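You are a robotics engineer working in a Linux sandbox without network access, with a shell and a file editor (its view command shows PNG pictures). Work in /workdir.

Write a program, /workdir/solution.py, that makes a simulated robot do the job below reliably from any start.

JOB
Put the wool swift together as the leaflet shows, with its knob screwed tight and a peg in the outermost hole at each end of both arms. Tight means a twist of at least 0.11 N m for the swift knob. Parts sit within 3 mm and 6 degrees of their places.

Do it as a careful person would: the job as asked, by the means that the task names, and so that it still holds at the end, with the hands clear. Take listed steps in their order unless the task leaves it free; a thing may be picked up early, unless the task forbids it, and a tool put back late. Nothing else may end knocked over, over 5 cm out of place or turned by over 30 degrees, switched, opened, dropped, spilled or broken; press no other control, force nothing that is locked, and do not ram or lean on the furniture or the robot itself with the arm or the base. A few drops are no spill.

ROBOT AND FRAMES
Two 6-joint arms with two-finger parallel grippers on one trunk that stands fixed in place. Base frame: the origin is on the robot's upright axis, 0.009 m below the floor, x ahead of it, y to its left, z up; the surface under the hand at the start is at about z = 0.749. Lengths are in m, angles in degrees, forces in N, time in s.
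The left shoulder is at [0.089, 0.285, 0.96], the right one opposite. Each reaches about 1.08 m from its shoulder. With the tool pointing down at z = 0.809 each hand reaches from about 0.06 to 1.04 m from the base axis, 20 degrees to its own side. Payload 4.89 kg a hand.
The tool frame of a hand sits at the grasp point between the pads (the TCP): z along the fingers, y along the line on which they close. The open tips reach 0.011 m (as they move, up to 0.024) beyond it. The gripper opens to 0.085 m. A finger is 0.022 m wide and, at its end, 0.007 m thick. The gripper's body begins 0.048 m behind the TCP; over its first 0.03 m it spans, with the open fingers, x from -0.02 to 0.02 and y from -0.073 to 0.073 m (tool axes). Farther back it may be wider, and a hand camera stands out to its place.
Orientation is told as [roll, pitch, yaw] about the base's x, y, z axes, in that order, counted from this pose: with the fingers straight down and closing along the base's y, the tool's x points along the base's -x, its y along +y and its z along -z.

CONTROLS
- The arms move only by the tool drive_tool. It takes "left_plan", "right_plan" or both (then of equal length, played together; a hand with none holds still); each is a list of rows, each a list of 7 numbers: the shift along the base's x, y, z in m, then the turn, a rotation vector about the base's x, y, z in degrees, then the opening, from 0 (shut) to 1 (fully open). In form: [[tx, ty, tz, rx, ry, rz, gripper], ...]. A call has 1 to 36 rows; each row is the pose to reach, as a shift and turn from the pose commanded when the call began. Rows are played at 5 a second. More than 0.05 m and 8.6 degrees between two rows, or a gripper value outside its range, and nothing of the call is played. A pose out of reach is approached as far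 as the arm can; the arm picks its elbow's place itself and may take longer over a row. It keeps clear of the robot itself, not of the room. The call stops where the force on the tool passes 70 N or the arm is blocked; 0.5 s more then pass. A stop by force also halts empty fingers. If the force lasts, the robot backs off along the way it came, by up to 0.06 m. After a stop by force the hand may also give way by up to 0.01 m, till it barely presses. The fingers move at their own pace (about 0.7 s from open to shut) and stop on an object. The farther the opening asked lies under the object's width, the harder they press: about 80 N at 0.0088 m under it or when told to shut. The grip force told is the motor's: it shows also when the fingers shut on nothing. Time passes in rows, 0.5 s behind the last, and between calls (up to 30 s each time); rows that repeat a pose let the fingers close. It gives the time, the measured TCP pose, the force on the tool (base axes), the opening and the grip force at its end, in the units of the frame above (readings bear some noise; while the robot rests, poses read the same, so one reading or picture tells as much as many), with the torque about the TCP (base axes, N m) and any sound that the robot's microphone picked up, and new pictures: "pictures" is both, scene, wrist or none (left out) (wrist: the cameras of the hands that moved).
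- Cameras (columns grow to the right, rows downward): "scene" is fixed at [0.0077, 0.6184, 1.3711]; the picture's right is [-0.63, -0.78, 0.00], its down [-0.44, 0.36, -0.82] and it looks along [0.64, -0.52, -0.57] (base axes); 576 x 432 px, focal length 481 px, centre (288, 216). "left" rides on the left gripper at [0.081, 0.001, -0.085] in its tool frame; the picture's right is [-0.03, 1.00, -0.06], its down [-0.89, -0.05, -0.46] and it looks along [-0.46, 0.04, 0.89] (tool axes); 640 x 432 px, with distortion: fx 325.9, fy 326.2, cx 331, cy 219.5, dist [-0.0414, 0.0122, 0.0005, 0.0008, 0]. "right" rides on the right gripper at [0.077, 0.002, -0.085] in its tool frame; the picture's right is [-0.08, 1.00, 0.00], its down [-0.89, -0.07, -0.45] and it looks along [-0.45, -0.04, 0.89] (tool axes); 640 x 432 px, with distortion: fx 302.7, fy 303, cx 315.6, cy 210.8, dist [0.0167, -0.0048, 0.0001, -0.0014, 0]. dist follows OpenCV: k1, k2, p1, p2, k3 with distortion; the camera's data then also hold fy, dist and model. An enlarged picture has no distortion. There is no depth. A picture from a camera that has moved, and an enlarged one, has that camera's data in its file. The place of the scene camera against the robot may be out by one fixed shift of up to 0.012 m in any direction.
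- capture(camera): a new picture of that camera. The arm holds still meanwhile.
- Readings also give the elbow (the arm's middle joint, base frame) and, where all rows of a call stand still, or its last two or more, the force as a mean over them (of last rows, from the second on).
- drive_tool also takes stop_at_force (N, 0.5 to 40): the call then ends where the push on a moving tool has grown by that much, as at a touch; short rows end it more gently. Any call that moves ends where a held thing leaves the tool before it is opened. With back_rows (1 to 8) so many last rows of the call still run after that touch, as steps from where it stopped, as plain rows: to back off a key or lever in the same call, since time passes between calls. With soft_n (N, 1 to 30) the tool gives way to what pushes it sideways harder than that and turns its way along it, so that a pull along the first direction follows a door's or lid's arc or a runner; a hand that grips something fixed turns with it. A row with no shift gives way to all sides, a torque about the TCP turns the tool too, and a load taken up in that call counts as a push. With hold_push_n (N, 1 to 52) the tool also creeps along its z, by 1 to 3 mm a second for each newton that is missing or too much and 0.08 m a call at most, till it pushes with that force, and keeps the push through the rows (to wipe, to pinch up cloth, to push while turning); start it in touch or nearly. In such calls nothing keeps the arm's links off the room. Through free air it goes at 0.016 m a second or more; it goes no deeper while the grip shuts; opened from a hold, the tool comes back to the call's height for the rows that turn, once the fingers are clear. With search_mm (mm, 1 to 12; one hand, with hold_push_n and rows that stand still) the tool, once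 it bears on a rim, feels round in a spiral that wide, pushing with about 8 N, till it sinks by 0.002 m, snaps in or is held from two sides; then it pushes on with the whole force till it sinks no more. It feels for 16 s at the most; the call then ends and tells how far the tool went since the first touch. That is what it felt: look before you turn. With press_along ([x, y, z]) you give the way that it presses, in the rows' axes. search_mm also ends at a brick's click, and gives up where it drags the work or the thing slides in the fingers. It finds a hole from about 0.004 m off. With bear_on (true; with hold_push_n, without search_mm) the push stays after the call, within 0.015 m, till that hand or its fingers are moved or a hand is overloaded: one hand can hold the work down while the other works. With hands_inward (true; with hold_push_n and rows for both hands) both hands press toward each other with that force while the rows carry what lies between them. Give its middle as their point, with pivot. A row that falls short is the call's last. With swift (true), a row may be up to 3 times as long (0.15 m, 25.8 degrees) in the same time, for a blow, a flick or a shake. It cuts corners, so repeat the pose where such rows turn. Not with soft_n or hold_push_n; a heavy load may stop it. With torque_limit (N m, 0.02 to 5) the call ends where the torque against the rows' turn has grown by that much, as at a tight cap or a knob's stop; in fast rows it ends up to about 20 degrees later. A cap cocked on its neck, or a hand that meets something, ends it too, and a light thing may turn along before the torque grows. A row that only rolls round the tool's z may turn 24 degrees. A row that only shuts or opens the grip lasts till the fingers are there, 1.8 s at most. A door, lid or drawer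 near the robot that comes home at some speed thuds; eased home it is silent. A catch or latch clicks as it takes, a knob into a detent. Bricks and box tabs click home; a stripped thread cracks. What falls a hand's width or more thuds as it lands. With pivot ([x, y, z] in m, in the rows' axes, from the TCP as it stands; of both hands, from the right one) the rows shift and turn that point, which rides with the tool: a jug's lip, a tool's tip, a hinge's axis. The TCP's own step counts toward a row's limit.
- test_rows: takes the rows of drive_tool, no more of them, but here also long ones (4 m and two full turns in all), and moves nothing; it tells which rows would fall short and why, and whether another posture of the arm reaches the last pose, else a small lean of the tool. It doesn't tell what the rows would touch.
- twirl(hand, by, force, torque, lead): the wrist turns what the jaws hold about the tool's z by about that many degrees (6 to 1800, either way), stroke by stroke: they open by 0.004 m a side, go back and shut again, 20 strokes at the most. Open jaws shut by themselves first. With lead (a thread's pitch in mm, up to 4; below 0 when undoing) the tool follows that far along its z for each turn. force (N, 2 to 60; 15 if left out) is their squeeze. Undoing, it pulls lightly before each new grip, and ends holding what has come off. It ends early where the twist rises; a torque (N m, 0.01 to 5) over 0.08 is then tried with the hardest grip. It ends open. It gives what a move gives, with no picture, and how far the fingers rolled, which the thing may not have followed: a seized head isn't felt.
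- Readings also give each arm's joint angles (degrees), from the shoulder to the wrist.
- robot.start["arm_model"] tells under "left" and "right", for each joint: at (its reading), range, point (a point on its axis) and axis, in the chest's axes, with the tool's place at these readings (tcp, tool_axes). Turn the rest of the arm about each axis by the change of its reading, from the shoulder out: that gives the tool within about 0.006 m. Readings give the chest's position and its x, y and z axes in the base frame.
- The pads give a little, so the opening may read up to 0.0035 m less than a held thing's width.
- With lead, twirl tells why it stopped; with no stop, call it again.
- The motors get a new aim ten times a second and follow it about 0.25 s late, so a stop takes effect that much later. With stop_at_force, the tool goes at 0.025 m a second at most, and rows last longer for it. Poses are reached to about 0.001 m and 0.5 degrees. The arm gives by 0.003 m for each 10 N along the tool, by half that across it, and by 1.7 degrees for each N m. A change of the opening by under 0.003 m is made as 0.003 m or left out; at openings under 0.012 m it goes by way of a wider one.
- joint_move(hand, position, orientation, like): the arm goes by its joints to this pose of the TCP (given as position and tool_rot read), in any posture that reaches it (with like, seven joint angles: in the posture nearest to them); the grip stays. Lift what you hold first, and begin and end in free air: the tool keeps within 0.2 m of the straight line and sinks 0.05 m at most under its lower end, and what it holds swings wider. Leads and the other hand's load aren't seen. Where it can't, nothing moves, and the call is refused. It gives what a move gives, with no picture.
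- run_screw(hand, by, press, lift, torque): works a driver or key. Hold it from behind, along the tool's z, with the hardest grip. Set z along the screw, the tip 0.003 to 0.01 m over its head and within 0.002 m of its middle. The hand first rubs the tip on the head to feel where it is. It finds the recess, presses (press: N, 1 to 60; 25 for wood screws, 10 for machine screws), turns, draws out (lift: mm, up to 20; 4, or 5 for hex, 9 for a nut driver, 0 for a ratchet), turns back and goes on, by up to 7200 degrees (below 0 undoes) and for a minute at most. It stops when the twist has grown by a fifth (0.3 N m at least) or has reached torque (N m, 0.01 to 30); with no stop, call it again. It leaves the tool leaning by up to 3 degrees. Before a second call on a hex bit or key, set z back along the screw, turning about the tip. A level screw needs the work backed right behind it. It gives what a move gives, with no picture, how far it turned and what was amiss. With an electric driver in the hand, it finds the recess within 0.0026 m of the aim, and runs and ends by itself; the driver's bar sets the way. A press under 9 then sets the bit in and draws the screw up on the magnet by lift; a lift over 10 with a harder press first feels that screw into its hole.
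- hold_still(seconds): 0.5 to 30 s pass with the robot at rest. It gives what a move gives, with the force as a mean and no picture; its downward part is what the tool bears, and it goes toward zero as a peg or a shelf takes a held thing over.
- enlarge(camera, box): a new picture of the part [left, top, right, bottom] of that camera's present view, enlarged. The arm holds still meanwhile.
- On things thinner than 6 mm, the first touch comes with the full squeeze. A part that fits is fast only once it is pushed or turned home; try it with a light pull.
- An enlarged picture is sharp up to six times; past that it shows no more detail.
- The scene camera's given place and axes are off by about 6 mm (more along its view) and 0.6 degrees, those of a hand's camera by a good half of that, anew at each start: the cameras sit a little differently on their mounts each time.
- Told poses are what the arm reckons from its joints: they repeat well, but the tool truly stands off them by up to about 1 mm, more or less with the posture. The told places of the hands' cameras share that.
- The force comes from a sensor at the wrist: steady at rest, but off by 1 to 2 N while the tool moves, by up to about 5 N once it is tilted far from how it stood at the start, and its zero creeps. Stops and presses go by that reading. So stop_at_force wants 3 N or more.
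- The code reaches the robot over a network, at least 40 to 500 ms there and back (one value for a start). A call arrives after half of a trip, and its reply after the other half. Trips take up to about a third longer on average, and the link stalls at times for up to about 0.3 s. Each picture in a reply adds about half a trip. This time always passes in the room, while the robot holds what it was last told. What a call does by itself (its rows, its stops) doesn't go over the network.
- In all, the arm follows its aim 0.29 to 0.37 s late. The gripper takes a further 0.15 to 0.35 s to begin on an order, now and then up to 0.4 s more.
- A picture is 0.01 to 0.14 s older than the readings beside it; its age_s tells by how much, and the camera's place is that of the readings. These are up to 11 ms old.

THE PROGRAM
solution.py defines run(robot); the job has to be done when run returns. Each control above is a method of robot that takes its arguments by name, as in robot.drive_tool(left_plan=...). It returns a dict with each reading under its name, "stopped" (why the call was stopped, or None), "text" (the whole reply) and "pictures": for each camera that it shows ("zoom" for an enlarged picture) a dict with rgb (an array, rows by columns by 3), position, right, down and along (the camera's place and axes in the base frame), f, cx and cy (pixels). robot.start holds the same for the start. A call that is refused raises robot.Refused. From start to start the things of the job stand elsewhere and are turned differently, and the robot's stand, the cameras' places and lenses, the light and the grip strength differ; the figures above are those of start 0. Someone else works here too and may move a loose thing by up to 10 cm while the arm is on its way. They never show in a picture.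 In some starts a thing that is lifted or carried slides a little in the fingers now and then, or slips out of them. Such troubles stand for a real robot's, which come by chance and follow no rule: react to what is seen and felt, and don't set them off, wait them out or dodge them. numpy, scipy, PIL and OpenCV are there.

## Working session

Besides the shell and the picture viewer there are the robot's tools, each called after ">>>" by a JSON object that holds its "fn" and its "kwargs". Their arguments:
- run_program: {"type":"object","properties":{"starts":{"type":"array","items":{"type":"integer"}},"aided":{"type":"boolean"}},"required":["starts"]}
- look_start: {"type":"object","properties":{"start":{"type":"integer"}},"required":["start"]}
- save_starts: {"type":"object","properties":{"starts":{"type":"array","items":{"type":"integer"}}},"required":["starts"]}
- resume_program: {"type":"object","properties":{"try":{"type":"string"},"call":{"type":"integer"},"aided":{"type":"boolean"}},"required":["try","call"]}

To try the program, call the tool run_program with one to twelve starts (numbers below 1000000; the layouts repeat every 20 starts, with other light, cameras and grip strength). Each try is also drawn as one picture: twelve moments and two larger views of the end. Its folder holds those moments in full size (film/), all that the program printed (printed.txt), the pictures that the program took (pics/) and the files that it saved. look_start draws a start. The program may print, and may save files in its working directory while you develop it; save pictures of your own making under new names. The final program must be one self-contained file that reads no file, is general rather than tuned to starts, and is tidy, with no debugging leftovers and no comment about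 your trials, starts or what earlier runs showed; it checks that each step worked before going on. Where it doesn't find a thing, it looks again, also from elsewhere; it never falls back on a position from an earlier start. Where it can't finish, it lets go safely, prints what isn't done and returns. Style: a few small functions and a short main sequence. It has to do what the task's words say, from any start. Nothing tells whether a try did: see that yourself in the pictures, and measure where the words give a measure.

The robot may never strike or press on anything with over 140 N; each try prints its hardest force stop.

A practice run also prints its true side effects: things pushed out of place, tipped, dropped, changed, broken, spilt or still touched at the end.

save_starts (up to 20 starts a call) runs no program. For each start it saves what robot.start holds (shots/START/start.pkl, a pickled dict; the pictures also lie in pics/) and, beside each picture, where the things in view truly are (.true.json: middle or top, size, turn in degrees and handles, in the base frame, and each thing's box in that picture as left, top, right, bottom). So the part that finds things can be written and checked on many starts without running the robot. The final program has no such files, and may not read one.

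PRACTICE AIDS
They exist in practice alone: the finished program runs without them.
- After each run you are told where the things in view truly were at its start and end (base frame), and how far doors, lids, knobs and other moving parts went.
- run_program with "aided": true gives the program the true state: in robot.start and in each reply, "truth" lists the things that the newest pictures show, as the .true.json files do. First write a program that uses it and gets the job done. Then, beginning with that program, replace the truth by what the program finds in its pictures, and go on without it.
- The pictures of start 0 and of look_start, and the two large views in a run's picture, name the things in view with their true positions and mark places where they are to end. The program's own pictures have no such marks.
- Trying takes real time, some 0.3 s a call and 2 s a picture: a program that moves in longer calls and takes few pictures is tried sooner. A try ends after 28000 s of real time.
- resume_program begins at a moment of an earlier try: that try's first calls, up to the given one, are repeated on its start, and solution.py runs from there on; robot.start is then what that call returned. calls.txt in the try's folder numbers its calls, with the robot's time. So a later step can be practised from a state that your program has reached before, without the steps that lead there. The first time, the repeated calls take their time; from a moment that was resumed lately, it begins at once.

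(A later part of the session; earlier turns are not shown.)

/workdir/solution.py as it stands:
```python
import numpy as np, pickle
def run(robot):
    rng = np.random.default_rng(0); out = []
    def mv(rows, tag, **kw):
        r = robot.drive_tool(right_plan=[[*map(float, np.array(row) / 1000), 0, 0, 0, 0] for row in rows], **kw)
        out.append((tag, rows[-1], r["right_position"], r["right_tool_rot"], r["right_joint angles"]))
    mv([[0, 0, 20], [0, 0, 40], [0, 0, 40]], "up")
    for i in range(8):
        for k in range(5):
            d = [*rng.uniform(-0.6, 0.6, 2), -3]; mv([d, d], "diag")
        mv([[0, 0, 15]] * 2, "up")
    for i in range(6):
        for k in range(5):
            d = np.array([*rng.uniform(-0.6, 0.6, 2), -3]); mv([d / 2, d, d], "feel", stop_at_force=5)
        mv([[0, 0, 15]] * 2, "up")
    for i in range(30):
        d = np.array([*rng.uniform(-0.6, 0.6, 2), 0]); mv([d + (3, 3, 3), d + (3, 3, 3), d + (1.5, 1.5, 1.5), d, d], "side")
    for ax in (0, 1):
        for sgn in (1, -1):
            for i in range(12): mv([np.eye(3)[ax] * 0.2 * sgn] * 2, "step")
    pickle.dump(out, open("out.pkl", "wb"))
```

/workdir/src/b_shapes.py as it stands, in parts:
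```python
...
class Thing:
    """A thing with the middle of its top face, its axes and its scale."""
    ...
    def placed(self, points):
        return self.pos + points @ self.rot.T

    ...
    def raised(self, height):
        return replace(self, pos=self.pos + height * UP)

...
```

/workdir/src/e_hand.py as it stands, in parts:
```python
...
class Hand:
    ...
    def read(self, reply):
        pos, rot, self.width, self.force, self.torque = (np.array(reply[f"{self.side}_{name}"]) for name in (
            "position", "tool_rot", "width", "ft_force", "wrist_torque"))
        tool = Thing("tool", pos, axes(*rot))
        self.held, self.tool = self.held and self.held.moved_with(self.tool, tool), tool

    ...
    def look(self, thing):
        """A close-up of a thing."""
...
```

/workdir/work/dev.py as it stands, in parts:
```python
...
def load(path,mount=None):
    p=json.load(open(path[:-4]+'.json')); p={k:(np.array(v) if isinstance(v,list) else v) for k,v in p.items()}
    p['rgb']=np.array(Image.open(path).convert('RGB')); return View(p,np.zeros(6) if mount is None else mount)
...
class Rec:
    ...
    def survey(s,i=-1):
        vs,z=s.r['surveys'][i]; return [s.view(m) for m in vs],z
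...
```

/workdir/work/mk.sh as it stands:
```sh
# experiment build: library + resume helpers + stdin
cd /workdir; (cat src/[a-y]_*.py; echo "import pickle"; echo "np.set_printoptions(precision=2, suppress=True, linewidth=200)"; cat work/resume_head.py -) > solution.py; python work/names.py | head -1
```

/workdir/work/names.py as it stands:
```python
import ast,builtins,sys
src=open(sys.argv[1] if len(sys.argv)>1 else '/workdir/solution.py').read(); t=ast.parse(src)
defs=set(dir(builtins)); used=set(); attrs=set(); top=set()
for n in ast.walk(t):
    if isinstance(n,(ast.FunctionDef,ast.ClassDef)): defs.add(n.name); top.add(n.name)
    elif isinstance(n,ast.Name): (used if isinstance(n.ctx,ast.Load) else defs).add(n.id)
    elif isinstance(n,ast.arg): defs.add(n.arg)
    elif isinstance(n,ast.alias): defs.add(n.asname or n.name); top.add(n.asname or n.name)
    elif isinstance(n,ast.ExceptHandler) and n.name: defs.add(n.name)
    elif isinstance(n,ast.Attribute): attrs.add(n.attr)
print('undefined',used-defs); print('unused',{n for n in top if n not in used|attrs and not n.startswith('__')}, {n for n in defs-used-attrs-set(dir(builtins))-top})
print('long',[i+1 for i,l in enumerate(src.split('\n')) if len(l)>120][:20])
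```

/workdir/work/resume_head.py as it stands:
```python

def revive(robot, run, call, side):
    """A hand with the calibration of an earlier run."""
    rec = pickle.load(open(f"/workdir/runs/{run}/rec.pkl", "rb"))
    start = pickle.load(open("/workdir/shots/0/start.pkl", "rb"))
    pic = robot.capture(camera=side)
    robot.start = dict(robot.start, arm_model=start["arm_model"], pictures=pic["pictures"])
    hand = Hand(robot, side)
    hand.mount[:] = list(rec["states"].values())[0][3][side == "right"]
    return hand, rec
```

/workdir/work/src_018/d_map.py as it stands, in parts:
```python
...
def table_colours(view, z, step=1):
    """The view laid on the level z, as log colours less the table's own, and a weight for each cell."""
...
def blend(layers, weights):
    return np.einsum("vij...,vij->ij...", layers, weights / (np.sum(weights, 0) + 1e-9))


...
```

```bash
cd /workdir && cat work/pegs2.py; python work/pegs2.py 022 | cut -c1-200 | head -70
```

```text
exec(open('/workdir/work/dev.py').read())
def cam(m):
    p=m[0]; return Thing('c',np.array(p['position']),np.column_stack([p[k] for k in ('right','down','along')]))
rows=[]
for run in sorted(sum((glob.glob('/workdir/runs/%s_start*'%a) for a in sys.argv[1:]),[])):
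    r=pickle.load(open(run+'/rec.pkl','rb')); line=''
    for g,vs,kw,t,q,who in r['fits']:
        if who=='check_hold' and g[0]=='peg' and kw['shift'][0]<5:
            peg=Thing(*t); c0=cam(vs[0]); print(line); line=run[-7:]
        if who=='enters':
            p=peg.moved_with(c0,cam(vs[0])); e=Thing(*g); d=(p.base-e.pos)*1000
            line+='  | tool(%5.2f %5.2f) arm(%5.2f %5.2f) z%5.1f -> %4.1f%s'%(*(d@p.upright().rot)[:2],*(d@e.rot),(t[1][2]-g[1][2])*1000,'*' if t[1][2]-g[1][2]<-0.0017 else ' ')
    print(line)

start40  | tool( 0.48 -0.16) arm( 0.49  0.10) z -4.1 -> -3.0*
start40  | tool( 0.02 -0.10) arm( 0.07 -0.08) z -3.6 ->  0.4   | tool(-0.16 -0.21) arm(-0.03 -0.27) z -8.7 ->  0.0   | tool( 0.35  0.18) arm( 0.21  0.34) z-13.4 ->  0.5 
start40  | tool( 0.15  0.90) arm( 0.32 -0.85) z -3.9 ->  0.2   | tool(-0.13  0.68) arm( 0.46 -0.53) z -8.2 ->  0.2   | tool(-0.11  0.56) arm( 0.38 -0.43) z-13.2 -> -0.1 
start40  | tool(-0.13  0.07) arm(-0.08  0.12) z -4.1 ->  0.3   | tool(-0.14 -0.10) arm(-0.17 -0.02) z -8.2 ->  0.1   | tool(-0.19  0.02) arm(-0.16  0.11) z-13.5 ->  0.1 
start40  | tool(-0.55 -0.47) arm( 0.71  0.13) z -4.0 -> -0.3   | tool(-0.40 -0.21) arm( 0.45 -0.02) z -7.4 -> -0.6   | tool(-0.33 -0.06) arm( 0.31 -0.11) z-14.1 ->  0.1 

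start41  | tool( 0.28  0.19) arm( 0.14  0.31) z -3.8 ->  0.2   | tool( 0.35  0.19) arm( 0.20  0.35) z -8.0 ->  0.1   | tool( 0.35  0.34) arm( 0.12  0.47) z-14.9 -> -0.2 
start41  | tool( 0.18  0.33) arm( 0.02 -0.38) z -4.4 ->  0.3   | tool( 0.46  0.40) arm(-0.18 -0.58) z -8.9 ->  0.7   | tool( 0.31  0.16) arm(-0.18 -0.30) z-15.0 ->  0.5 
start41  | tool( 0.92  0.16) arm( 0.70  0.62) z -4.5 -> -0.1   | tool( 0.67  0.06) arm( 0.54  0.40) z -8.3 -> -0.3   | tool( 0.84  0.30) arm( 0.55  0.70) z-15.3 -> -0.2 
start41  | tool( 0.05 -0.08) arm(-0.09  0.04) z -4.1 -> -0.1   | tool( 0.29 -0.16) arm(-0.33 -0.02) z -8.6 -> -0.4   | tool( 0.06 -0.11) arm(-0.11  0.06) z-15.4 -> -0.1 

start42  | tool( 0.87  0.03) arm( 0.73  0.47) z -4.1 ->  0.1   | tool( 0.64  0.10) arm( 0.49  0.42) z -8.6 -> -0.2   | tool( 0.63  0.21) arm( 0.44  0.51) z-15.6 ->  0.0 
start42  | tool( 0.22  0.16) arm(-0.11 -0.25) z -4.0 -> -1.4   | tool( 0.07  0.21) arm( 0.05 -0.22) z -8.7 -> -1.6   | tool( 0.60  0.28) arm(-0.37 -0.55) z-15.5 -> -3.6*
start42  | tool( 0.58 -0.06) arm(-0.52 -0.25) z -4.7 -> -0.7   | tool( 0.86 -0.10) arm(-0.78 -0.37) z -8.9 -> -0.9   | tool( 0.39 -0.04) arm(-0.35 -0.18) z-14.8 -> -3.8*
start42  | tool(-0.80 -0.12) arm( 0.63  0.51) z -4.2 -> -4.1*
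start42  | tool( 0.35  0.63) arm( 0.05 -0.72) z -3.8 ->  1.5   | tool( 0.51  0.85) arm( 0.03 -0.99) z -8.4 ->  1.6   | tool( 0.25  0.78) arm( 0.21 -0.79) z-15.6 -> -3.5*
start42  | tool(-0.18 -0.20) arm( 0.06  0.26) z -4.9 -> -0.8   | tool(-0.48 -0.08) arm( 0.38  0.30) z -8.3 -> -1.5   | tool( 0.02 -0.16) arm(-0.10  0.13) z-15.9 -> -1.0 
start42  | tool( 0.09  0.25) arm(-0.20 -0.18) z -3.8 ->  0.6   | tool( 0.07  0.03) arm(-0.08  0.01) z -8.4 ->  0.2   | tool( 0.20  0.03) arm(-0.19  0.07) z-15.2 ->  0.8 
start42  | tool( 0.44 -0.31) arm( 0.24 -0.49) z -4.3 ->  0.1   | tool( 0.19 -0.18) arm( 0.09 -0.25) z -8.9 ->  0.2   | tool( 0.50 -0.29) arm( 0.30 -0.49) z-14.7 ->  0.0 

start43  | tool( 0.67  0.02) arm( 0.57  0.35) z -3.8 ->  0.1   | tool( 0.72  0.29) arm( 0.48  0.62) z -7.9 ->  0.2   | tool( 0.77  0.10) arm( 0.62  0.47) z-14.0 ->  0.2 
start43  | tool(-0.09  0.03) arm( 0.09  0.02) z -3.4 -> -3.0*
start43  | tool( 0.48  0.22) arm(-0.30 -0.43) z -3.9 ->  0.2   | tool( 0.63  0.41) arm(-0.33 -0.68) z -7.6 -> -0.1   | tool( 0.43  0.19) arm(-0.27 -0.38) z-14.4 ->  0.1 
start43  | tool(-0.80  0.23) arm(-0.58  0.60) z -3.5 -> -0.4   | tool(-0.94  0.45) arm(-0.60  0.86) z -9.0 -> -1.0   | tool(-0.76  0.41) arm(-0.46  0.73) z-13.3 -> -0.9 
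start43  | tool( 0.23  0.27) arm(-0.33 -0.12) z -3.8 -> -0.3   | tool( 0.18  0.15) arm(-0.23 -0.04) z -6.9 -> -0.3   | tool( 0.09  0.28) arm(-0.22 -0.20) z-13.9 -> -0.3 


start45  | tool(-0.15  0.62) arm( 0.18  0.61) z -2.6 ->  0.2   | tool(-0.07  0.50) arm( 0.19  0.47) z -7.1 ->  0.1   | tool(-0.29  0.14) arm(-0.18  0.26) z-12.9 -> -0.1 
start45  | tool(-0.47  0.56) arm( 0.12 -0.72) z -3.8 -> -1.0   | tool( 0.00  0.44) arm(-0.22 -0.38) z -7.3 -> -0.7   | tool(-0.21  0.49) arm(-0.06 -0.53) z-13.0 -> -0.6 
start45  | tool( 0.16 -0.06) arm( 0.17  0.03) z -3.8 -> -0.2   | tool( 0.36  0.10) arm( 0.26  0.27) z -7.4 ->  0.2   | tool( 0.35  0.16) arm( 0.22  0.31) z-13.1 -> -2.6*
start45  | tool( 0.41 -0.32) arm( 0.52 -0.06) z -3.7 -> -2.9*
start45  | tool(-1.09  0.12) arm(-1.00 -0.43) z -3.4 -> -3.2*
start45  | tool(-0.57  0.63) arm(-0.82  0.23) z -3.5 -> -3.4*
start45  | tool(-0.28 -0.51) arm(-0.00 -0.59) z -3.0 -> -0.3   | tool(-0.24 -0.63) arm( 0.09 -0.67) z -7.7 -> -0.4   | tool(-0.21 -0.79) arm( 0.19 -0.79) z-13.4 -> -0.5 
start45  | tool(-0.13  0.05) arm( 0.14  0.03) z -3.6 -> -1.1   | tool(-0.33  0.12) arm( 0.34  0.07) z -6.8 -> -1.4   | tool(-0.27 -0.10) arm( 0.18  0.23) z-13.2 -> -2.1*


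start47  | tool(-0.00  0.20) arm(-0.10  0.17) z -3.8 ->  0.6   | tool( 0.10  0.34) arm(-0.09  0.35) z -7.8 ->  0.5   | tool(-0.13  0.10) arm(-0.17  0.02) z-13.8 ->  0.6 
start47  | tool( 0.27 -0.10) arm(-0.29 -0.05) z -3.6 -> -1.8*  | tool( 0.52 -0.38) arm(-0.64  0.07) z -7.9 ->  1.4   | tool( 0.30 -0.11) arm(-0.31 -0.05) z-14.3 ->  0.5 
start47  | tool(-0.28  0.22) arm(-0.36  0.05) z -3.8 -> -3.1*
start47  | tool( 0.68 -0.05) arm( 0.62  0.29) z -4.0 -> -3.2*
start47  | tool(-0.06  0.34) arm(-0.22  0.27) z -3.4 -> -0.1   | tool(-0.28  0.23) arm(-0.35  0.07) z -8.3 -> -0.7   | tool(-0.15  0.39) arm(-0.32  0.27) z-14.6 -> -0.4 
start47  | tool( 0.08  0.52) arm( 0.33  0.40) z -4.0 -> -4.0*
start47
start47
start47  | tool(-0.31  0.20) arm(-0.37 -0.03) z -4.6 -> -0.0   | tool(-0.50  0.17) arm(-0.50 -0.17) z -8.0 ->  0.1   | tool(-0.52  0.18) arm(-0.53 -0.17) z-14.5 -> -0.3 

start48  | tool( 0.66 -0.20) arm( 0.67  0.18) z -4.0 ->  0.3   | tool( 0.50 -0.47) arm( 0.67 -0.14) z -7.6 ->  0.4   | tool( 0.51 -0.26) arm( 0.57  0.05) z-13.6 ->  0.2 
start48  | tool( 0.09 -0.38) arm(-0.28  0.28) z -4.0 -> -0.6   | tool(-0.26 -0.29) arm( 0.07  0.38) z -7.1 -> -1.3   | tool( 0.08 -0.60) arm(-0.38  0.47) z-13.3 -> -1.0 
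start48  | tool( 0.24  0.46) arm(-0.03  0.52) z -3.5 ->  0.4   | tool( 0.02  0.62) arm(-0.31  0.54) z -8.3 ->  0.3   | tool( 0.10  0.34) arm(-0.09  0.34) z-12.8 -> -3.0*
start48  | tool( 0.58  0.35) arm( 0.30  0.60) z -3.9 ->  0.4   | tool( 0.56  0.01) arm( 0.47  0.31) z -7.2 ->  0.3   | tool( 0.72  0.52) arm( 0.32  0.83) z-13.4 ->  0.7 
start48  | tool(-0.14 -0.00) arm(-0.12  0.06) z -3.6 ->  0.4   | tool(-0.22 -0.05) arm(-0.22  0.06) z -8.0 ->  0.4   | tool(-0.28 -0.08) arm(-0.28  0.06) z-12.8 -> -0.0 

start49  | tool( 0.20 -0.66) arm(-0.15 -0.67) z -3.6 -> -0.5   | tool( 0.07 -0.37) arm(-0.12 -0.36) z -8.9 -> -0.6   | tool( 0.14 -0.50) arm(-0.13 -0.50) z-15.3 -> -0.7 
start49  | tool( 0.53  0.10) arm(-0.50  0.18) z -3.4 -> -1.0   | tool( 0.48  0.10) arm(-0.47  0.16) z -8.5 -> -1.0   | tool( 0.51  0.12) arm(-0.50  0.15) z-15.1 -> -1.0 
start49  | tool( 0.22 -0.06) arm( 0.22  0.05) z -3.2 ->  0.6   | tool( 0.00 -0.08) arm( 0.04 -0.07) z -8.4 ->  0.5   | tool( 0.13  0.01) arm( 0.11  0.07) z-15.0 ->  0.2 
start49  | tool(-0.01 -0.39) arm(-0.19  0.34) z -4.0 -> -0.3   | tool( 0.11 -0.19) arm(-0.19  0.11) z -8.0 ->  0.2   | tool(-0.04 -0.30) arm(-0.12  0.27) z-14.2 -> -5.0*
start49  | tool( 0.26  0.59) arm( 0.09 -0.64) z -4.5 -> -3.3*
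start49
start49
start49
start49
start49
start49
start49
start49

start50  | tool( 0.20 -0.37) arm( 0.37 -0.21) z -4.0 ->  0.8   | tool( 0.27 -0.32) arm( 0.39 -0.13) z -8.2 ->  0.8   | tool( 0.06 -0.53) arm( 0.34 -0.42) z-14.2 ->  0.8 
start50  | tool(-0.12  0.19) arm( 0.20 -0.10) z -3.9 -> -0.0   | tool( 0.33  0.32) arm(-0.11 -0.45) z -7.7 ->  0.6   | tool( 0.17  0.26) arm(-0.01 -0.31) z-14.4 ->  0.6 
```

```bash
cd /workdir && awk '/== set_peg/{c++} c==1' runs/022_start45/log.txt | cut -c1-170 | grep -v TRUTH | head -60
```

```text
== set_peg arm end call 375
== locate peg peg call 375
 376  764.2 r n=7 [ 0.634  -0.0738  1.0283] [0.2, -0.2, 5.1] w45.2 F [ 0.   0.1 -0.4] Tz 0.01  
 377  767.3 r n=11 [ 0.879  -0.3529  1.0284] [0.3, 0.3, 52.2] w45.2 F [ 0.4  0.3 -0.8] Tz 0.01  
 379  769.7 r n=6 [ 0.751  -0.2539  1.0285] [-0.2, 0.1, 52.6] w45.2 F [ 0.2  0.1 -0.4] Tz 0.01  
  FIT 77 peg n=2 q=0.70 [ 0.8255 -0.3053  0.8435] d [ -1.1 -10.4  -0.4] r [0. 0. 0.] yaw 82.3 s 0.928
== fetch peg peg call 380
 381  772.3 r n=6 [ 0.8254 -0.3057  0.8877] [-0.1, -0.4, 52.1] w31.3 F [-0.2  0.1  0.2] Tz 0.02  
 382  773.8 r n=3 [ 0.8255 -0.3054  0.8803] [0.2, 0.3, 52.1] w31.3 F [-0.5  0.2 -0.4] Tz 0.01 {'stop_at_force': 5} 
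  FIT 78 peg n=1 q=0.92 [ 0.8261 -0.3048  0.8435] d [ 0.7 -0.1  0. ] r [0. 0. 0.] yaw 52.3 s 0.928
 384  777.3 r n=11 [ 0.8258 -0.3048  0.8311] [-0.3, 0.1, 52.6] w31.3 F [ 0.1  0.3 -0.9] Tz 0.02 {'stop_at_force': 5} 
 385  779.7 r n=4 [ 0.8258 -0.3048  0.8311] [-0.3, 0.1, 52.6] w14.8 F [-0.1  0.2 -0.8] Tz 0.02  
 386  781.8 r n=6 [ 0.8259 -0.3047  0.9538] [-0.2, 0.1, 52.6] w14.8 F [-0.6  0.3 -0.5] Tz 0.0  
 387  784.2 r n=8 [ 0.7469 -0.0469  0.9532] [0.1, -0.2, 20.4] w14.8 F [ 0.1  0.  -0.2] Tz 0.01  
 389  786.4 r n=5 [0.6978 0.0852 0.9535] [0.1, -0.1, 20.5] w14.8 F [-0.9 -0.1 -0.5] Tz 0.02  
  FIT 79 arm end n=2 q=0.97 [0.7155 0.0164 0.8042] d [ 2.1 -1.2 -0.3] r [ 0.  0. -0.] yaw 50.4 s 0.928
 391  788.3 r n=3 [0.7159 0.0156 0.953 ] [-0.3, 0.1, 20.5] w14.8 F [-0.5  0.3 -0.8] Tz 0.02  
 392  791.2 r n=10 [0.7151 0.0173 0.9092] [0.4, 0.3, 20.5] w14.8 F [-0.4 -0.2 -0.7] Tz 0.01 {'stop_at_force': 5} 
  FIT 80 peg n=2 q=0.88 [0.7152 0.0172 0.9218] d [-0.1 -0.   0.2] r [-0.2 -0.   0. ] yaw 20.5 s 0.928
  FIT 81 peg n=2 q=0.88 [0.7148 0.0171 0.9224] d [-0.6 -0.   0.7] r [-0.2 -0.2  0. ] yaw 20.5 s 0.928
  FIT 82 arm end n=1 q=0.81 [0.7155 0.0163 0.8042] d [-0.1 -0.   0. ] r [0. 0. 0.] yaw 50.4 s 0.928
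 395  793.9 r n=4 [0.7155 0.0158 0.8966] [0.2, 0.2, 20.5] w14.8 F [-0.9  0.3  0. ] Tz 0.0 {'stop_at_force': 5} 
 396  795.1 r n=2 [0.7154 0.016  0.8966] [0.2, 0.2, 20.5] w14.8 F [-0.9  0.2  0. ] Tz 0.0  
 397  796.4 r n=2 [0.7158 0.017  0.8962] [0.2, 0.2, 20.5] w14.8 F [-0.5 -0.1  0.1] Tz -0.01  
 398  797.7 r n=2 [0.7158 0.017  0.8963] [0.2, 0.2, 20.5] w14.8 F [-0.5 -0.1  0.2] Tz -0.01  
 399  798.9 r n=2 [0.7158 0.017  0.8963] [0.2, 0.2, 20.5] w14.8 F [-0.5 -0.2  0.2] Tz 0.0  
 400  800.2 r n=2 [0.7153 0.0158 0.8963] [0.2, 0.2, 20.5] w14.8 F [-0.6 -0.4 -0.1] Tz 0.0  
 401  801.5 r n=2 [0.7157 0.017  0.8962] [0.2, 0.2, 20.5] w14.8 F [-0.5 -0.2  0.6] Tz 0.0  
 402  802.7 r n=2 [0.7157 0.0169 0.8962] [0.2, 0.2, 20.5] w14.8 F [-0.8 -0.3  0.5] Tz 0.0  
 403  804.0 r n=2 [0.7153 0.0161 0.8961] [0.2, 0.2, 20.5] w14.8 F [0.  0.5 0.4] Tz 0.01  
 404  805.2 r n=2 [0.7153 0.0161 0.8961] [0.2, 0.2, 20.5] w14.8 F [-0.3  0.3  0.2] Tz 0.01  
 405  806.5 r n=2 [0.7156 0.0168 0.8963] [0.2, 0.2, 20.5] w14.8 F [-0.2  0.8 -0.2] Tz -0.01  
 406  808.6 r n=6 [0.7154 0.0171 0.8906] [0.2, 0.2, 20.5] w14.8 F [-0.6  0.8  0.2] Tz 0.02 {'stop_at_force': 3.5} 
  FIT 83 arm end n=1 q=0.62 [0.7154 0.0166 0.8044] d [0.1 0.2 0.2] r [0. 0. 0.] yaw 50.4 s 0.928
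 408  810.6 r n=4 [0.7156 0.017  0.8862] [0.2, 0.2, 20.5] w14.8 F [-0.7  0.1 -0.1] Tz 0.02 {'stop_at_force': 3.5} 
  FIT 84 arm end n=1 q=0.53 [0.7154 0.0164 0.8043] d [0.  0.1 0.1] r [0. 0. 0.] yaw 50.4 s 0.928
 410  812.8 r n=5 [0.7155 0.0163 0.8805] [0.2, 0.2, 20.5] w14.8 F [-0.6  0.1 -0.8] Tz 0.03 {'stop_at_force': 3.5} 
  FIT 85 arm end n=1 q=0.39 [0.7157 0.0163 0.8041] d [ 0.1 -0.2 -0.1] r [0. 0. 0.] yaw 50.4 s 0.928
 412  815.4 r n=4 [0.7154 0.0163 0.8804] [0.0, 0.0, 20.5] w31.3 F [-0.4  0.2 -0.3] Tz 0.02  
```

```bash
cd /workdir && python - <<'E'
import pickle,numpy as np,cv2
np.set_printoptions(precision=2,suppress=True,linewidth=200)
d=pickle.load(open('/workdir/runs/026_start45/out.pkl','rb'))
P=np.array([x[2] for x in d])*1000
keep=[i for i in range(len(d)) if d[i][0]!='step' or np.linalg.norm(P[i]-P[i-1])>0.3]
Q=P[keep]
best=[]
for kx in np.arange(-2.2,2.2,0.02):
  for ky in np.arange(0,2.2,0.02):
    if np.hypot(kx,ky)>0.6: best.append((abs(np.exp(2j*np.pi*(Q[:,0]*kx+Q[:,1]*ky)).mean()),kx,ky))
best.sort(reverse=True)
seen=[]
for b in best:
    if all(np.hypot(b[1]-s[1],b[2]-s[2])>0.2 for s in seen): seen.append(b)
    if len(seen)>6: break
print(np.array(seen), len(Q))
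for x in d[112:135]: print(x[0],np.round(x[1],2),x[2],x[4])
E
```

```text
[[ 0.34  0.62  1.92]
 [ 0.3  -0.06  0.74]
 [ 0.28 -0.36  1.48]
 [ 0.26 -0.46  0.4 ]
 [ 0.26  0.52  0.98]
 [ 0.25 -1.6   0.74]
 [ 0.25  1.04  1.5 ]] 126
side [0.58 0.09 0.  ] [0.7204, 0.0211, 0.9493] [24.0, 44.5, 0.0, 56.0, 100.3, 89.8, 3.5]
side [-0.59  0.33  0.  ] [0.7192, 0.0215, 0.9495] [24.0, 44.4, 0.0, 56.1, 100.4, 89.8, 3.5]
side [0.57 0.11 0.  ] [0.7202, 0.0217, 0.9494] [24.0, 44.5, 0.0, 55.9, 100.3, 89.8, 3.5]
step [0.2 0.  0. ] [0.7203, 0.0217, 0.9493] [24.0, 44.5, 0.0, 55.9, 100.3, 89.8, 3.5]
step [0.2 0.  0. ] [0.7203, 0.0217, 0.9493] [24.0, 44.5, 0.0, 55.9, 100.3, 89.8, 3.5]
step [0.2 0.  0. ] [0.7203, 0.0217, 0.9493] [24.0, 44.5, 0.0, 55.9, 100.3, 89.8, 3.5]
step [0.2 0.  0. ] [0.7212, 0.0213, 0.9494] [24.0, 44.6, 0.0, 55.7, 100.2, 89.8, 3.5]
step [0.2 0.  0. ] [0.7212, 0.0213, 0.9495] [24.0, 44.6, 0.0, 55.7, 100.2, 89.8, 3.5]
step [0.2 0.  0. ] [0.7212, 0.0213, 0.9495] [24.0, 44.6, 0.0, 55.7, 100.2, 89.8, 3.5]
step [0.2 0.  0. ] [0.7212, 0.0213, 0.9495] [24.0, 44.6, 0.0, 55.7, 100.2, 89.8, 3.5]
step [0.2 0.  0. ] [0.7212, 0.0213, 0.9495] [24.0, 44.6, 0.0, 55.7, 100.2, 89.8, 3.5]
step [0.2 0.  0. ] [0.722, 0.0217, 0.9494] [24.0, 44.8, 0.0, 55.5, 100.1, 89.8, 3.5]
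step [0.2 0.  0. ] [0.722, 0.0217, 0.9494] [24.0, 44.8, 0.0, 55.5, 100.1, 89.8, 3.5]
step [0.2 0.  0. ] [0.722, 0.0217, 0.9494] [24.0, 44.8, 0.0, 55.5, 100.1, 89.8, 3.5]
step [0.2 0.  0. ] [0.7226, 0.0216, 0.9494] [23.9, 44.9, 0.0, 55.4, 100.0, 89.8, 3.5]
step [-0.2 -0.  -0. ] [0.7225, 0.0216, 0.9495] [23.9, 44.9, 0.0, 55.4, 100.0, 89.8, 3.5]
step [-0.2 -0.  -0. ] [0.7225, 0.0216, 0.9495] [23.9, 44.9, 0.0, 55.4, 100.0, 89.8, 3.5]
step [-0.2 -0.  -0. ] [0.7225, 0.0216, 0.9495] [23.9, 44.9, 0.0, 55.4, 100.0, 89.8, 3.5]
step [-0.2 -0.  -0. ] [0.7221, 0.0217, 0.9492] [24.0, 44.8, 0.0, 55.5, 100.1, 89.8, 3.5]
step [-0.2 -0.  -0. ] [0.7221, 0.0217, 0.9492] [24.0, 44.8, 0.0, 55.5, 100.1, 89.8, 3.5]
step [-0.2 -0.  -0. ] [0.7221, 0.0217, 0.9492] [24.0, 44.8, 0.0, 55.5, 100.1, 89.8, 3.5]
step [-0.2 -0.  -0. ] [0.7209, 0.0221, 0.9495] [24.0, 44.7, 0.0, 55.7, 100.2, 89.8, 3.5]
step [-0.2 -0.  -0. ] [0.7209, 0.0221, 0.9494] [24.0, 44.7, 0.0, 55.7, 100.2, 89.8, 3.5]
```

```bash
cd /workdir && sh work/mk.sh <<'EOF'
def run(robot):
    hand, rec = revive(robot, "022_start45", 392, "right")
    hand.shut = True; hand.held = Thing(*rec["fits"][80][3]); end = Thing(*rec["fits"][82][3])
    rng = np.random.default_rng(0); out = []
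    def mv(rows, tag, look=False, **kw):
        r = robot.drive_tool(right_plan=[[*map(float, np.array(row) / 1000), 0, 0, 0, 0] for row in rows], **kw)
        hand.read(r); seen = None
        if look:
            v = hand.look(end.raised(0.02)); e, q = fit(end, [v], (1.5, 1.5, 0)); seen = (e.pos, q, v.picture["position"], v.picture["along"])
        out.append((tag, rows[-1], r["right_position"], r["right_tool_rot"], seen))
    Z = np.array([0, 0, 1.0])
    for tag, det in (("d3", (3, 0, 0)), ("d8", (8, 0, 0)), ("d25", (18, 18, 0))):
        for i in range(22):
            d = np.array([*rng.uniform(-0.4, 0.4, 2), 0]); mv([d + det, d + det, d, d], tag, i < 8)
            if i < 12:
                mv([Z * 3, Z * 6, Z * 6], "up", i < 8); mv([-Z * 2, -Z * 4, -Z * 6, -Z * 6], "down", i < 8, stop_at_force=5)
    pickle.dump(out, open("out.pkl", "wb"))
EOF
```

```text
undefined set()
```

>>> {"fn": "resume_program", "kwargs": {"try": "022_start45", "call": 392}}

```text
start 45: the program ran to its end; ended at 1040 s after 211 calls; force stops 0; side effects: sw peg0 is still touched; picture: runs/027_start45/film.png
truly, at the start (base frame, m): 
truly, at the end (base frame, m): swift spindle foot middle [0.603, -0.12, 0.777], turned -176.0 degrees; swift cross foot middle [0.602, -0.12, 0.744], turned 95.0 degrees; swift spacer middle [0.603, -0.12, 0.769], turned 119.0 degrees; swift arm middle [0.603, -0.12, 0.797], turned -129.0 degrees; swift arm middle [0.603, -0.12, 0.796], turned -39.0 degrees; swift washer middle [0.603, -0.12, 0.806], turned -134.0 degrees; swift peg middle [0.717, 0.018, 0.871], turned -54.0 degrees; swift peg middle [0.82, -0.351, 0.793], turned 20.0 degrees; swift peg middle [0.814, -0.397, 0.793], turned 112.0 degrees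; swift peg middle [0.809, -0.443, 0.793], turned 175.0 degrees; swift knob middle [0.603, -0.12, 0.82], turned -98.0 degrees; washer rest middle [0.853, 0.154, 0.744], turned -97.0 degrees; wool swift leaflet middle [1.029, -0.248, 0.859], turned -88.0 degrees; swift peg block middle [0.817, -0.374, 0.745], turned -97.0 degrees
```

```bash
cd /workdir && python - <<'E'
import pickle,numpy as np,cv2
np.set_printoptions(precision=2,suppress=True,linewidth=200)
d=pickle.load(open('/workdir/runs/027_start45/out.pkl','rb'))
P=np.array([x[2] for x in d])*1000; C=np.cumsum([x[1] for x in d],0)
off=(P-C).mean(0); E=P-C-off
tags=np.array([x[0] for x in d])
for t in 'd3 d8 d25 up down'.split(): print(t,E[tags==t].mean(0),E[tags==t].std(0))
D=np.diff(P,axis=0)
for t in ('up','down'): print(t,D[tags[1:]==t].std(0), abs(D[tags[1:]==t]).max(0))
H=np.array([x[4][0] for x in d if x[4]]).mean(0)*1000
for i,x in enumerate(d):
    if x[4] and i<70:
        h=x[4][0]*1000-H
        print('%-4s'%x[0],'e',E[i],'holefit',h[:2],'true e',(E[i]-h)[:2],'cam-tool',np.array(x[4][2])*1000-P[i],np.array(x[4][3])*100,x[3])
E
```

```text
d3 [0.02 0.08 0.04] [0.26 0.3  0.16]
d8 [-0.05 -0.09 -0.09] [0.19 0.23 0.25]
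d25 [ 0.03  0.07 -0.06] [0.3  0.24 0.29]
up [-0.   -0.04  0.  ] [0.23 0.24 0.22]
down [0.   0.01 0.07] [0.22 0.22 0.2 ]
up [0.2  0.21 0.36] [0.4 0.8 6.9]
down [0.17 0.16 0.23] [0.4 0.5 6.5]
d3   e [-0.25 -0.37 -0.32] holefit [ 0.03 -0.08] true e [-0.28 -0.3 ] cam-tool [-75.5 -23.6  83.3] [ 39.72  13.08 -90.83] [0.2, 0.2, 20.5]
up   e [-0.25 -0.17 -0.02] holefit [-0.02 -0.08] true e [-0.23 -0.09] cam-tool [-75.5 -23.7  83.4] [ 39.7   13.08 -90.85] [0.2, 0.2, 20.5]
down e [-0.35 -0.17  0.18] holefit [0.06 0.19] true e [-0.41 -0.36] cam-tool [-75.3 -23.4  83.2] [ 39.69  13.06 -90.86] [0.2, 0.2, 20.5]
d3   e [-0.08  0.31  0.18] holefit [0.11 0.21] true e [-0.19  0.1 ] cam-tool [-75.3 -23.4  83.1] [ 39.69  13.06 -90.85] [0.2, 0.2, 20.5]
up   e [ 0.12  0.11 -0.22] holefit [-0.09  0.02] true e [0.21 0.1 ] cam-tool [-75.7 -23.4  83.1] [ 39.72  13.08 -90.84] [0.2, 0.2, 20.5]
down e [ 0.02  0.31 -0.22] holefit [-0.1  -0.04] true e [0.12 0.35] cam-tool [-75.6 -23.6  83.2] [ 39.7   13.05 -90.86] [0.2, 0.2, 20.5]
d3   e [-0.13 -0.02 -0.12] holefit [-0.09  0.04] true e [-0.04 -0.06] cam-tool [-75.5 -23.6  83.2] [ 39.7   13.05 -90.86] [0.2, 0.2, 20.5]
up   e [ 0.07 -0.02  0.18] holefit [0.05 0.14] true e [ 0.02 -0.16] cam-tool [-75.5 -23.5  83.2] [ 39.7   13.08 -90.84] [0.2, 0.2, 20.5]
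down e [-0.13 -0.22  0.18] holefit [ 0.05 -0.09] true e [-0.18 -0.13] cam-tool [-75.3 -23.5  83.3] [ 39.69  13.07 -90.85] [0.2, 0.2, 20.5]
d3   e [-0.32 -0.3   0.18] holefit [ 0.06 -0.02] true e [-0.38 -0.28] cam-tool [-75.3 -23.5  83.3] [ 39.69  13.07 -90.84] [0.2, 0.2, 20.5]
up   e [-0.12 -0.5  -0.32] holefit [0.07 0.14] true e [-0.19 -0.64] cam-tool [-75.5 -23.1  83.4] [ 39.7   13.08 -90.84] [0.2, 0.2, 20.5]
down e [-0.12 -0.   -0.02] holefit [-0.07 -0.01] true e [-0.04  0.01] cam-tool [-75.7 -23.8  83.2] [ 39.69  13.08 -90.85] [0.2, 0.2, 20.5]
d3   e [-0.15  0.55 -0.12] holefit [-0.03  0.01] true e [-0.13  0.54] cam-tool [-75.4 -23.6  83.3] [ 39.67  13.09 -90.85] [0.2, 0.2, 20.5]
up   e [0.05 0.35 0.28] holefit [0.   0.18] true e [0.05 0.17] cam-tool [-75.5 -23.2  83.2] [ 39.68  13.07 -90.85] [0.2, 0.2, 20.5]
down e [0.15 0.55 0.38] holefit [-0.09  0.06] true e [0.24 0.49] cam-tool [-75.7 -23.5  83.1] [ 39.68  13.07 -90.86] [0.2, 0.2, 20.5]
d3   e [-0.01  0.15  0.18] holefit [0.15 0.04] true e [-0.16  0.11] cam-tool [-75.6 -23.4  83.3] [ 39.71  13.07 -90.84] [0.2, 0.2, 20.5]
up   e [-0.31  0.35 -0.02] holefit [ 0.01 -0.11] true e [-0.32  0.46] cam-tool [-75.4 -23.8  83.1] [ 39.7   13.1  -90.84] [0.2, 0.2, 20.5]
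down e [-0.21  0.25 -0.12] holefit [ 0.19 -0.03] true e [-0.39  0.28] cam-tool [-75.4 -23.6  83.4] [ 39.69  13.09 -90.85] [0.2, 0.2, 20.5]
d3   e [0.31 0.42 0.08] holefit [0.08 0.27] true e [0.23 0.15] cam-tool [-75.5 -23.4  83.4] [ 39.68  13.09 -90.85] [0.2, 0.2, 20.5]
up   e [ 0.21  0.42 -0.02] holefit [ 0.03 -0.01] true e [0.18 0.43] cam-tool [-75.4 -23.6  83.5] [ 39.69  13.09 -90.85] [0.2, 0.2, 20.5]
down e [0.21 0.42 0.18] holefit [-0.01  0.07] true e [0.22 0.35] cam-tool [-75.4 -23.6  83.1] [ 39.71  13.08 -90.84] [0.2, 0.2, 20.5]
d3   e [ 0.13 -0.22  0.18] holefit [-0.01  0.02] true e [ 0.14 -0.24] cam-tool [-75.5 -23.4  83.1] [ 39.7   13.07 -90.85] [0.2, 0.2, 20.5]
up   e [ 0.13 -0.12  0.58] holefit [-0.09 -0.12] true e [0.21 0.  ] cam-tool [-75.5 -23.6  83. ] [ 39.69  13.09 -90.85] [0.2, 0.2, 20.5]
down e [ 0.23 -0.02  0.08] holefit [ 0.17 -0.04] true e [0.06 0.03] cam-tool [-75.5 -23.6  83.2] [ 39.71  13.08 -90.84] [0.2, 0.2, 20.5]
d8   e [ 0.04 -0.19 -0.02] holefit [-0.09 -0.11] true e [ 0.12 -0.08] cam-tool [-75.8 -23.7  83.6] [ 39.69  13.07 -90.85] [0.2, 0.2, 20.5]
up   e [-0.16 -0.39 -0.12] holefit [-0.29  0.14] true e [ 0.13 -0.54] cam-tool [-75.6 -23.2  83.2] [ 39.67  13.09 -90.85] [0.2, 0.2, 20.5]
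down e [-0.16 -0.39 -0.12] holefit [0.1 0.1] true e [-0.26 -0.49] cam-tool [-75.4 -23.2  83.4] [ 39.71  13.07 -90.85] [0.2, 0.2, 20.5]
d8   e [-0.15 -0.39 -0.02] holefit [0.12 0.11] true e [-0.26 -0.5 ] cam-tool [-75.3 -23.2  83.4] [ 39.7   13.07 -90.85] [0.2, 0.2, 20.5]
up   e [ 0.05 -0.19 -0.32] holefit [0.05 0.04] true e [-0.   -0.23] cam-tool [-75.5 -23.5  83.4] [ 39.71  13.1  -90.83] [0.2, 0.2, 20.5]
down e [-0.05 -0.29  0.38] holefit [0.07 0.09] true e [-0.11 -0.38] cam-tool [-75.4 -23.3  83. ] [ 39.7   13.08 -90.85] [0.2, 0.2, 20.5]
d8   e [ 0.09 -0.16 -0.12] holefit [-0.01  0.07] true e [ 0.1  -0.23] cam-tool [-75.5 -23.3  83. ] [ 39.69  13.08 -90.85] [0.2, 0.2, 20.5]
up   e [-0.01 -0.06  0.28] holefit [-0.07 -0.15] true e [0.06 0.09] cam-tool [-75.5 -23.6  83.2] [ 39.73  13.07 -90.83] [0.2, 0.2, 20.5]
down e [-0.01  0.04  0.28] holefit [-0.04 -0.12] true e [0.03 0.17] cam-tool [-75.4 -23.6  83.1] [ 39.71  13.05 -90.85] [0.2, 0.2, 20.5]
d8   e [-0.34  0.25  0.18] holefit [-0.04 -0.12] true e [-0.3   0.37] cam-tool [-75.5 -23.6  83.1] [ 39.71  13.05 -90.85] [0.2, 0.2, 20.5]
up   e [-0.24  0.15 -0.22] holefit [-0.08  0.11] true e [-0.17  0.04] cam-tool [-75.5 -23.3  82.9] [ 39.71  13.08 -90.84] [0.2, 0.2, 20.5]
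down e [-0.24  0.25  0.38] holefit [0.14 0.14] true e [-0.38  0.11] cam-tool [-75.4 -23.4  83.4] [ 39.69  13.08 -90.85] [0.2, 0.2, 20.5]
d8   e [-0.24 -0.2  -0.02] holefit [ 0.19 -0.11] true e [-0.44 -0.09] cam-tool [-75.2 -23.7  83.5] [ 39.7   13.07 -90.85] [0.2, 0.2, 20.5]
up   e [-0.04 -0.3   0.08] holefit [-0.01  0.05] true e [-0.04 -0.34] cam-tool [-75.5 -23.4  83.2] [ 39.71  13.09 -90.84] [0.2, 0.2, 20.5]
down e [-0.04 -0.1   0.08] holefit [-0.11  0.16] true e [ 0.06 -0.26] cam-tool [-75.6 -23.5  83.4] [ 39.67  13.09 -90.86] [0.2, 0.2, 20.5]
d8   e [-0.21  0.18  0.08] holefit [-0.24  0.13] true e [0.02 0.06] cam-tool [-75.7 -23.5  83.4] [ 39.67  13.09 -90.86] [0.2, 0.2, 20.5]
up   e [-0.11  0.08 -0.32] holefit [-0.03  0.02] true e [-0.08  0.06] cam-tool [-75.6 -23.5  83.3] [ 39.7   13.08 -90.84] [0.2, 0.2, 20.5]
down e [-0.21  0.08 -0.12] holefit [ 0.14 -0.07] true e [-0.35  0.16] cam-tool [-75.5 -23.6  83.4] [ 39.7   13.07 -90.85] [0.2, 0.2, 20.5]
d8   e [-0.07 -0.05  0.18] holefit [ 0.07 -0.1 ] true e [-0.15  0.04] cam-tool [-75.5 -23.6  83.4] [ 39.69  13.07 -90.85] [0.2, 0.2, 20.5]
up   e [-0.07 -0.15 -0.12] holefit [-0.16  0.08] true e [ 0.09 -0.23] cam-tool [-75.6 -23.3  83.1] [ 39.71  13.09 -90.84] [0.2, 0.2, 20.5]
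down e [ 0.13  0.15 -0.12] holefit [0.18 0.17] true e [-0.05 -0.03] cam-tool [-75.6 -23.5  83.4] [ 39.72  13.08 -90.84] [0.2, 0.2, 20.5]
d8   e [ 0.14 -0.49  0.08] holefit [-0.07  0.  ] true e [ 0.22 -0.5 ] cam-tool [-75.6 -23.4  83.2] [ 39.67  13.07 -90.86] [0.2, 0.2, 20.5]
up   e [-0.06 -0.49 -0.22] holefit [0.02 0.02] true e [-0.07 -0.52] cam-tool [-75.4 -23.4  83.3] [ 39.71  13.08 -90.84] [0.2, 0.2, 20.5]
down e [ 0.14 -0.29 -0.12] holefit [0.08 0.18] true e [ 0.06 -0.47] cam-tool [-75.5 -23.4  83.1] [ 39.69  13.09 -90.85] [0.2, 0.2, 20.5]
```

```bash
cd /workdir && python - <<'E'
import pickle,numpy as np,cv2
np.set_printoptions(precision=2,suppress=True,linewidth=200)
d=pickle.load(open('/workdir/runs/027_start45/out.pkl','rb'))
C=np.cumsum([x[1] for x in d],0)
I=[i for i,x in enumerate(d) if x[4]]
T=np.array([(np.array(d[i][4][2])-d[i][4][0])*1000-C[i] for i in I])[:,:2]; T-=T.mean(0)
T=T.reshape(-1,3,2)
for t,i in zip(T,I[::3]): print(d[i][0],*t)
print(T.std(0), np.diff(T,axis=1).std(0))
E
```

```text
d3 [-0.32 -0.36] [-0.27 -0.26] [-0.25 -0.23]
d3 [-0.03  0.24] [-0.03  0.23] [-0.02  0.29]
d3 [-0.08 -0.13] [-0.02 -0.12] [-0.02 -0.1 ]
d3 [-0.22 -0.24] [-0.23 -0.2 ] [-0.28 -0.25]
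d3 [-0.07  0.47] [0.01 0.51] [-0.    0.53]
d3 [-0.3   0.25] [-0.26  0.19] [-0.33  0.22]
d3 [0.19 0.29] [0.24 0.36] [0.28 0.29]
d3 [ 0.1  -0.11] [ 0.17 -0.06] [ 0.02 -0.04]
d8 [-0.22 -0.25] [-0.01 -0.2 ] [-0.2  -0.16]
d8 [-0.1  -0.17] [-0.04 -0.2 ] [-0.05 -0.14]
d8 [0.06 0.01] [0.02 0.03] [0.09 0.1 ]
d8 [-0.34  0.3 ] [-0.2   0.27] [-0.32  0.24]
d8 [-0.18 -0.25] [-0.08 -0.21] [-0.08 -0.22]
d8 [-0.22  0.09] [-0.22  0.09] [-0.39  0.09]
d8 [-0.19 -0.02] [-0.05  0.  ] [-0.19  0.01]
d8 [ 0.08 -0.36] [-0.01 -0.38] [ 0.02 -0.34]
d25 [0.   0.01] [0.14 0.03] [0.   0.04]
d25 [-0.09 -0.15] [ 0.18 -0.29] [-0.02 -0.26]
d25 [ 0.08 -0.34] [ 0.24 -0.28] [ 0.16 -0.27]
d25 [-0.02  0.16] [-0.02 -0.1 ] [-0.09 -0.  ]
d25 [0.15 0.12] [0.25 0.21] [0.16 0.18]
d25 [ 0.38 -0.19] [ 0.52 -0.06] [ 0.46 -0.1 ]
d25 [0.27 0.17] [0.36 0.27] [0.31 0.31]
d25 [0.31 0.05] [0.34 0.11] [0.46 0.27]
[[0.2  0.23]
 [0.21 0.23]
 [0.23 0.23]] [[0.08 0.08]
 [0.08 0.05]]
```

```bash
cd /workdir && grep -n "==\|!!\|SOUND" runs/022_start46/log.txt | cut -c1-120 | head -90; cat runs/022_start46/printed.txt; grep -n "TRUTH.*\(cross\|knob\|block\)" runs/022_start46/log.txt | cut -c1-120 | head -40
```

```text
1:== survey 0 call 0
59:== set_up_foot call 65
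60:== locate lower arm call 65
69:== locate spindle foot call 73
78:== fetch upper arm upper arm call 81
84:== set_down left upper arm call 86
85:== put left upper arm 0.7452513813644364 call 86
99:== fetch lower arm lower arm call 98
105:== set_down left lower arm call 103
106:== put left lower arm 0.7453833566774675 call 103
108:!! TROUBLE in put the lower arm slipped out of the fingers
109:!! TROUBLE in set_down the lower arm slipped out of the fingers
110:!! TROUBLE in set_up_foot the lower arm slipped out of the fingers
111:== let_go call 104
114:== survey 0.04 call 106
131:== set_up_foot call 134
132:== locate lower arm call 134
141:== locate spindle foot call 142
150:== fetch lower arm lower arm call 150
156:== set_down left lower arm call 155
157:== put left lower arm 0.7457505980634628 call 155
176:== fetch spindle foot spindle foot call 172
183:== put left spindle foot 0.7458243928410064 call 178
203:== inspect spindle foot left call 196
208:== add_part call 201
209:== locate cross foot cross foot call 201
215:!! TROUBLE in locate no cross foot was seen
216:!! TROUBLE in add_part no cross foot was seen
217:== let_go call 206
220:== survey -0.04 call 208
236:== set_up_foot call 235
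237:== locate lower arm call 235
242:== locate spindle foot call 239
247:== fetch spindle foot spindle foot call 243
253:== put left spindle foot 0.7458243928410064 call 248
272:== inspect spindle foot left call 265
277:== add_part call 270
278:== locate cross foot cross foot call 270
285:!! TROUBLE in locate no cross foot was seen
286:!! TROUBLE in add_part no cross foot was seen
287:== let_go call 276
290:== survey 0.02 call 278
306:== set_up_foot call 305
307:== locate lower arm call 305
316:== locate spindle foot call 313
322:== fetch spindle foot spindle foot call 318
328:== put left spindle foot 0.7458243928410064 call 323
341:== inspect spindle foot left call 334
346:== add_part call 339
347:== locate cross foot cross foot call 339
353:!! TROUBLE in locate no cross foot was seen
354:!! TROUBLE in add_part no cross foot was seen
355:== let_go call 344
358:== survey -0.02 call 346
374:== set_up_foot call 373
375:== locate lower arm call 373
380:== locate spindle foot call 377
391:== fetch cross foot cross foot call 387
410:== set_down right cross foot call 392
411:== put right cross foot 0.7465043533057681 call 392
429:== fetch spindle foot spindle foot call 401
436:== put right spindle foot 0.7458243928410064 call 407
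455:== inspect spindle foot right call 424
460:== add_part call 429
461:== locate cross foot cross foot call 429
466:== fetch cross foot cross foot call 433
480:== put right cross foot 0.837349039877032 call 443
493:== inspect cross foot right call 449
500:== add_part call 454
501:== locate spacer spacer call 454
507:== fetch spacer spacer call 460
522:== put left spacer 0.8363149269854216 call 470
547:== inspect spacer left call 486
552:== add_part call 491
553:== locate washer washer call 491
559:== fetch washer washer call 496
569:== put left washer 0.836218651142786 call 506
590:== inspect washer left call 522
595:== add_part call 527
596:== locate lower arm lower arm call 527
601:== fetch lower arm lower arm call 531
619:== put left lower arm 0.8359187572513472 call 543
649:== inspect lower arm left call 559
654:== add_part call 564
655:== locate upper arm upper arm call 564
661:== fetch upper arm upper arm call 569
676:== put left upper arm 0.8358361482647204 call 579
693:== inspect upper arm left call 587
698:== add_part call 592
699:== locate washer washer call 592
Trouble: the lower arm slipped out of the fingers.
Trouble: no cross foot was seen.
Trouble: no cross foot was seen.
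Trouble: no cross foot was seen.
Trouble: no knob was seen.
Trouble: no knob was seen.
Not done: fit the knob, tighten the knob, set peg 1, set peg 2, set peg 3, set peg 4
calls 674 real 984 s cpu 57
397:      TRUTH swift cross foot [0.611, -0.094, 0.753] -84.0 180 [0.743, 0.763]
407:      TRUTH swift knob [0.75, -0.112, 0.754] 172.0 0 [0.743, 0.765]
408:      TRUTH swift peg block [0.881, -0.143, 0.755] -82.0 0 [0.743, 0.766]
412:      TRUTH swift cross foot [0.611, -0.094, 1.022] -84.0 180 [1.012, 1.033]
414:      TRUTH swift cross foot [0.592, -0.223, 1.023] 127.0 180 [1.013, 1.033]
416:      TRUTH swift cross foot [0.616, -0.256, 1.022] 97.0 180 [1.012, 1.033]
418:      TRUTH swift cross foot [0.615, -0.256, 0.845] 97.0 180 [0.834, 0.856]
420:      TRUTH swift cross foot [0.614, -0.256, 0.772] 97.0 180 [0.761, 0.783]
424:      TRUTH swift cross foot [0.615, -0.256, 0.759] 96.0 180 [0.748, 0.77]
426:      TRUTH swift cross foot [0.615, -0.256, 0.753] 96.0 180 [0.743, 0.763]
473:      TRUTH swift cross foot [0.616, -0.257, 0.892] 96.0 180 [0.882, 0.902]
475:      TRUTH swift cross foot [0.577, -0.006, 0.892] 142.0 179 [0.88, 0.904]
477:      TRUTH swift cross foot [0.638, 0.067, 0.891] 142.0 180 [0.881, 0.902]
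481:      TRUTH swift cross foot [0.616, 0.024, 0.892] 142.0 180 [0.881, 0.902]
483:      TRUTH swift cross foot [0.617, 0.025, 0.863] 141.0 180 [0.852, 0.873]
487:      TRUTH swift cross foot [0.616, 0.024, 0.85] 142.0 180 [0.84, 0.86]
489:      TRUTH swift cross foot [0.617, 0.024, 0.753] 142.0 180 [0.743, 0.763]
491:      TRUTH swift cross foot [0.616, 0.024, 0.753] 142.0 180 [0.743, 0.763]
543:      TRUTH swift cross foot [0.616, 0.024, 0.753] 141.0 180 [0.743, 0.763]
585:      TRUTH swift cross foot [0.616, 0.023, 0.753] 141.0 180 [0.743, 0.763]
```

```bash
cd /workdir && cat > work/map.py <<'E'
exec(open('/workdir/work/dev.py').read())
def mosaic(views,z):
    c,w=map(np.array,zip(*(table_colours(v,z+0.015) for v in views)))
    return np.clip(np.exp(blend(c,w))*np.array([70,110,90]),0,255).astype(np.uint8)
def draw(im,t,col=(255,0,255),k=2):
    c=t.placed(np.array([(-1,-1,0),(1,-1,0),(1,1,0),(-1,1,0)])*t.size/2)
    cv2.polylines(im,[np.rint(((c-GRID[0,0])/CELL+0.5)[:,1::-1]*k).astype(np.int32)],True,col,1)
if __name__=='__main__':
    r=Rec(sys.argv[1]); ims=[]
    for i in map(int,sys.argv[2:]):
        views,z=r.survey(i); ims.append(cv2.resize(mosaic(views,z),None,fx=1.5,fy=1.5)[::-1,::-1])
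    Image.fromarray(np.vstack(ims)).save('/workdir/work/o.png')
E
python work/map.py 022_start46 1 5
```

```text
(no output)
```

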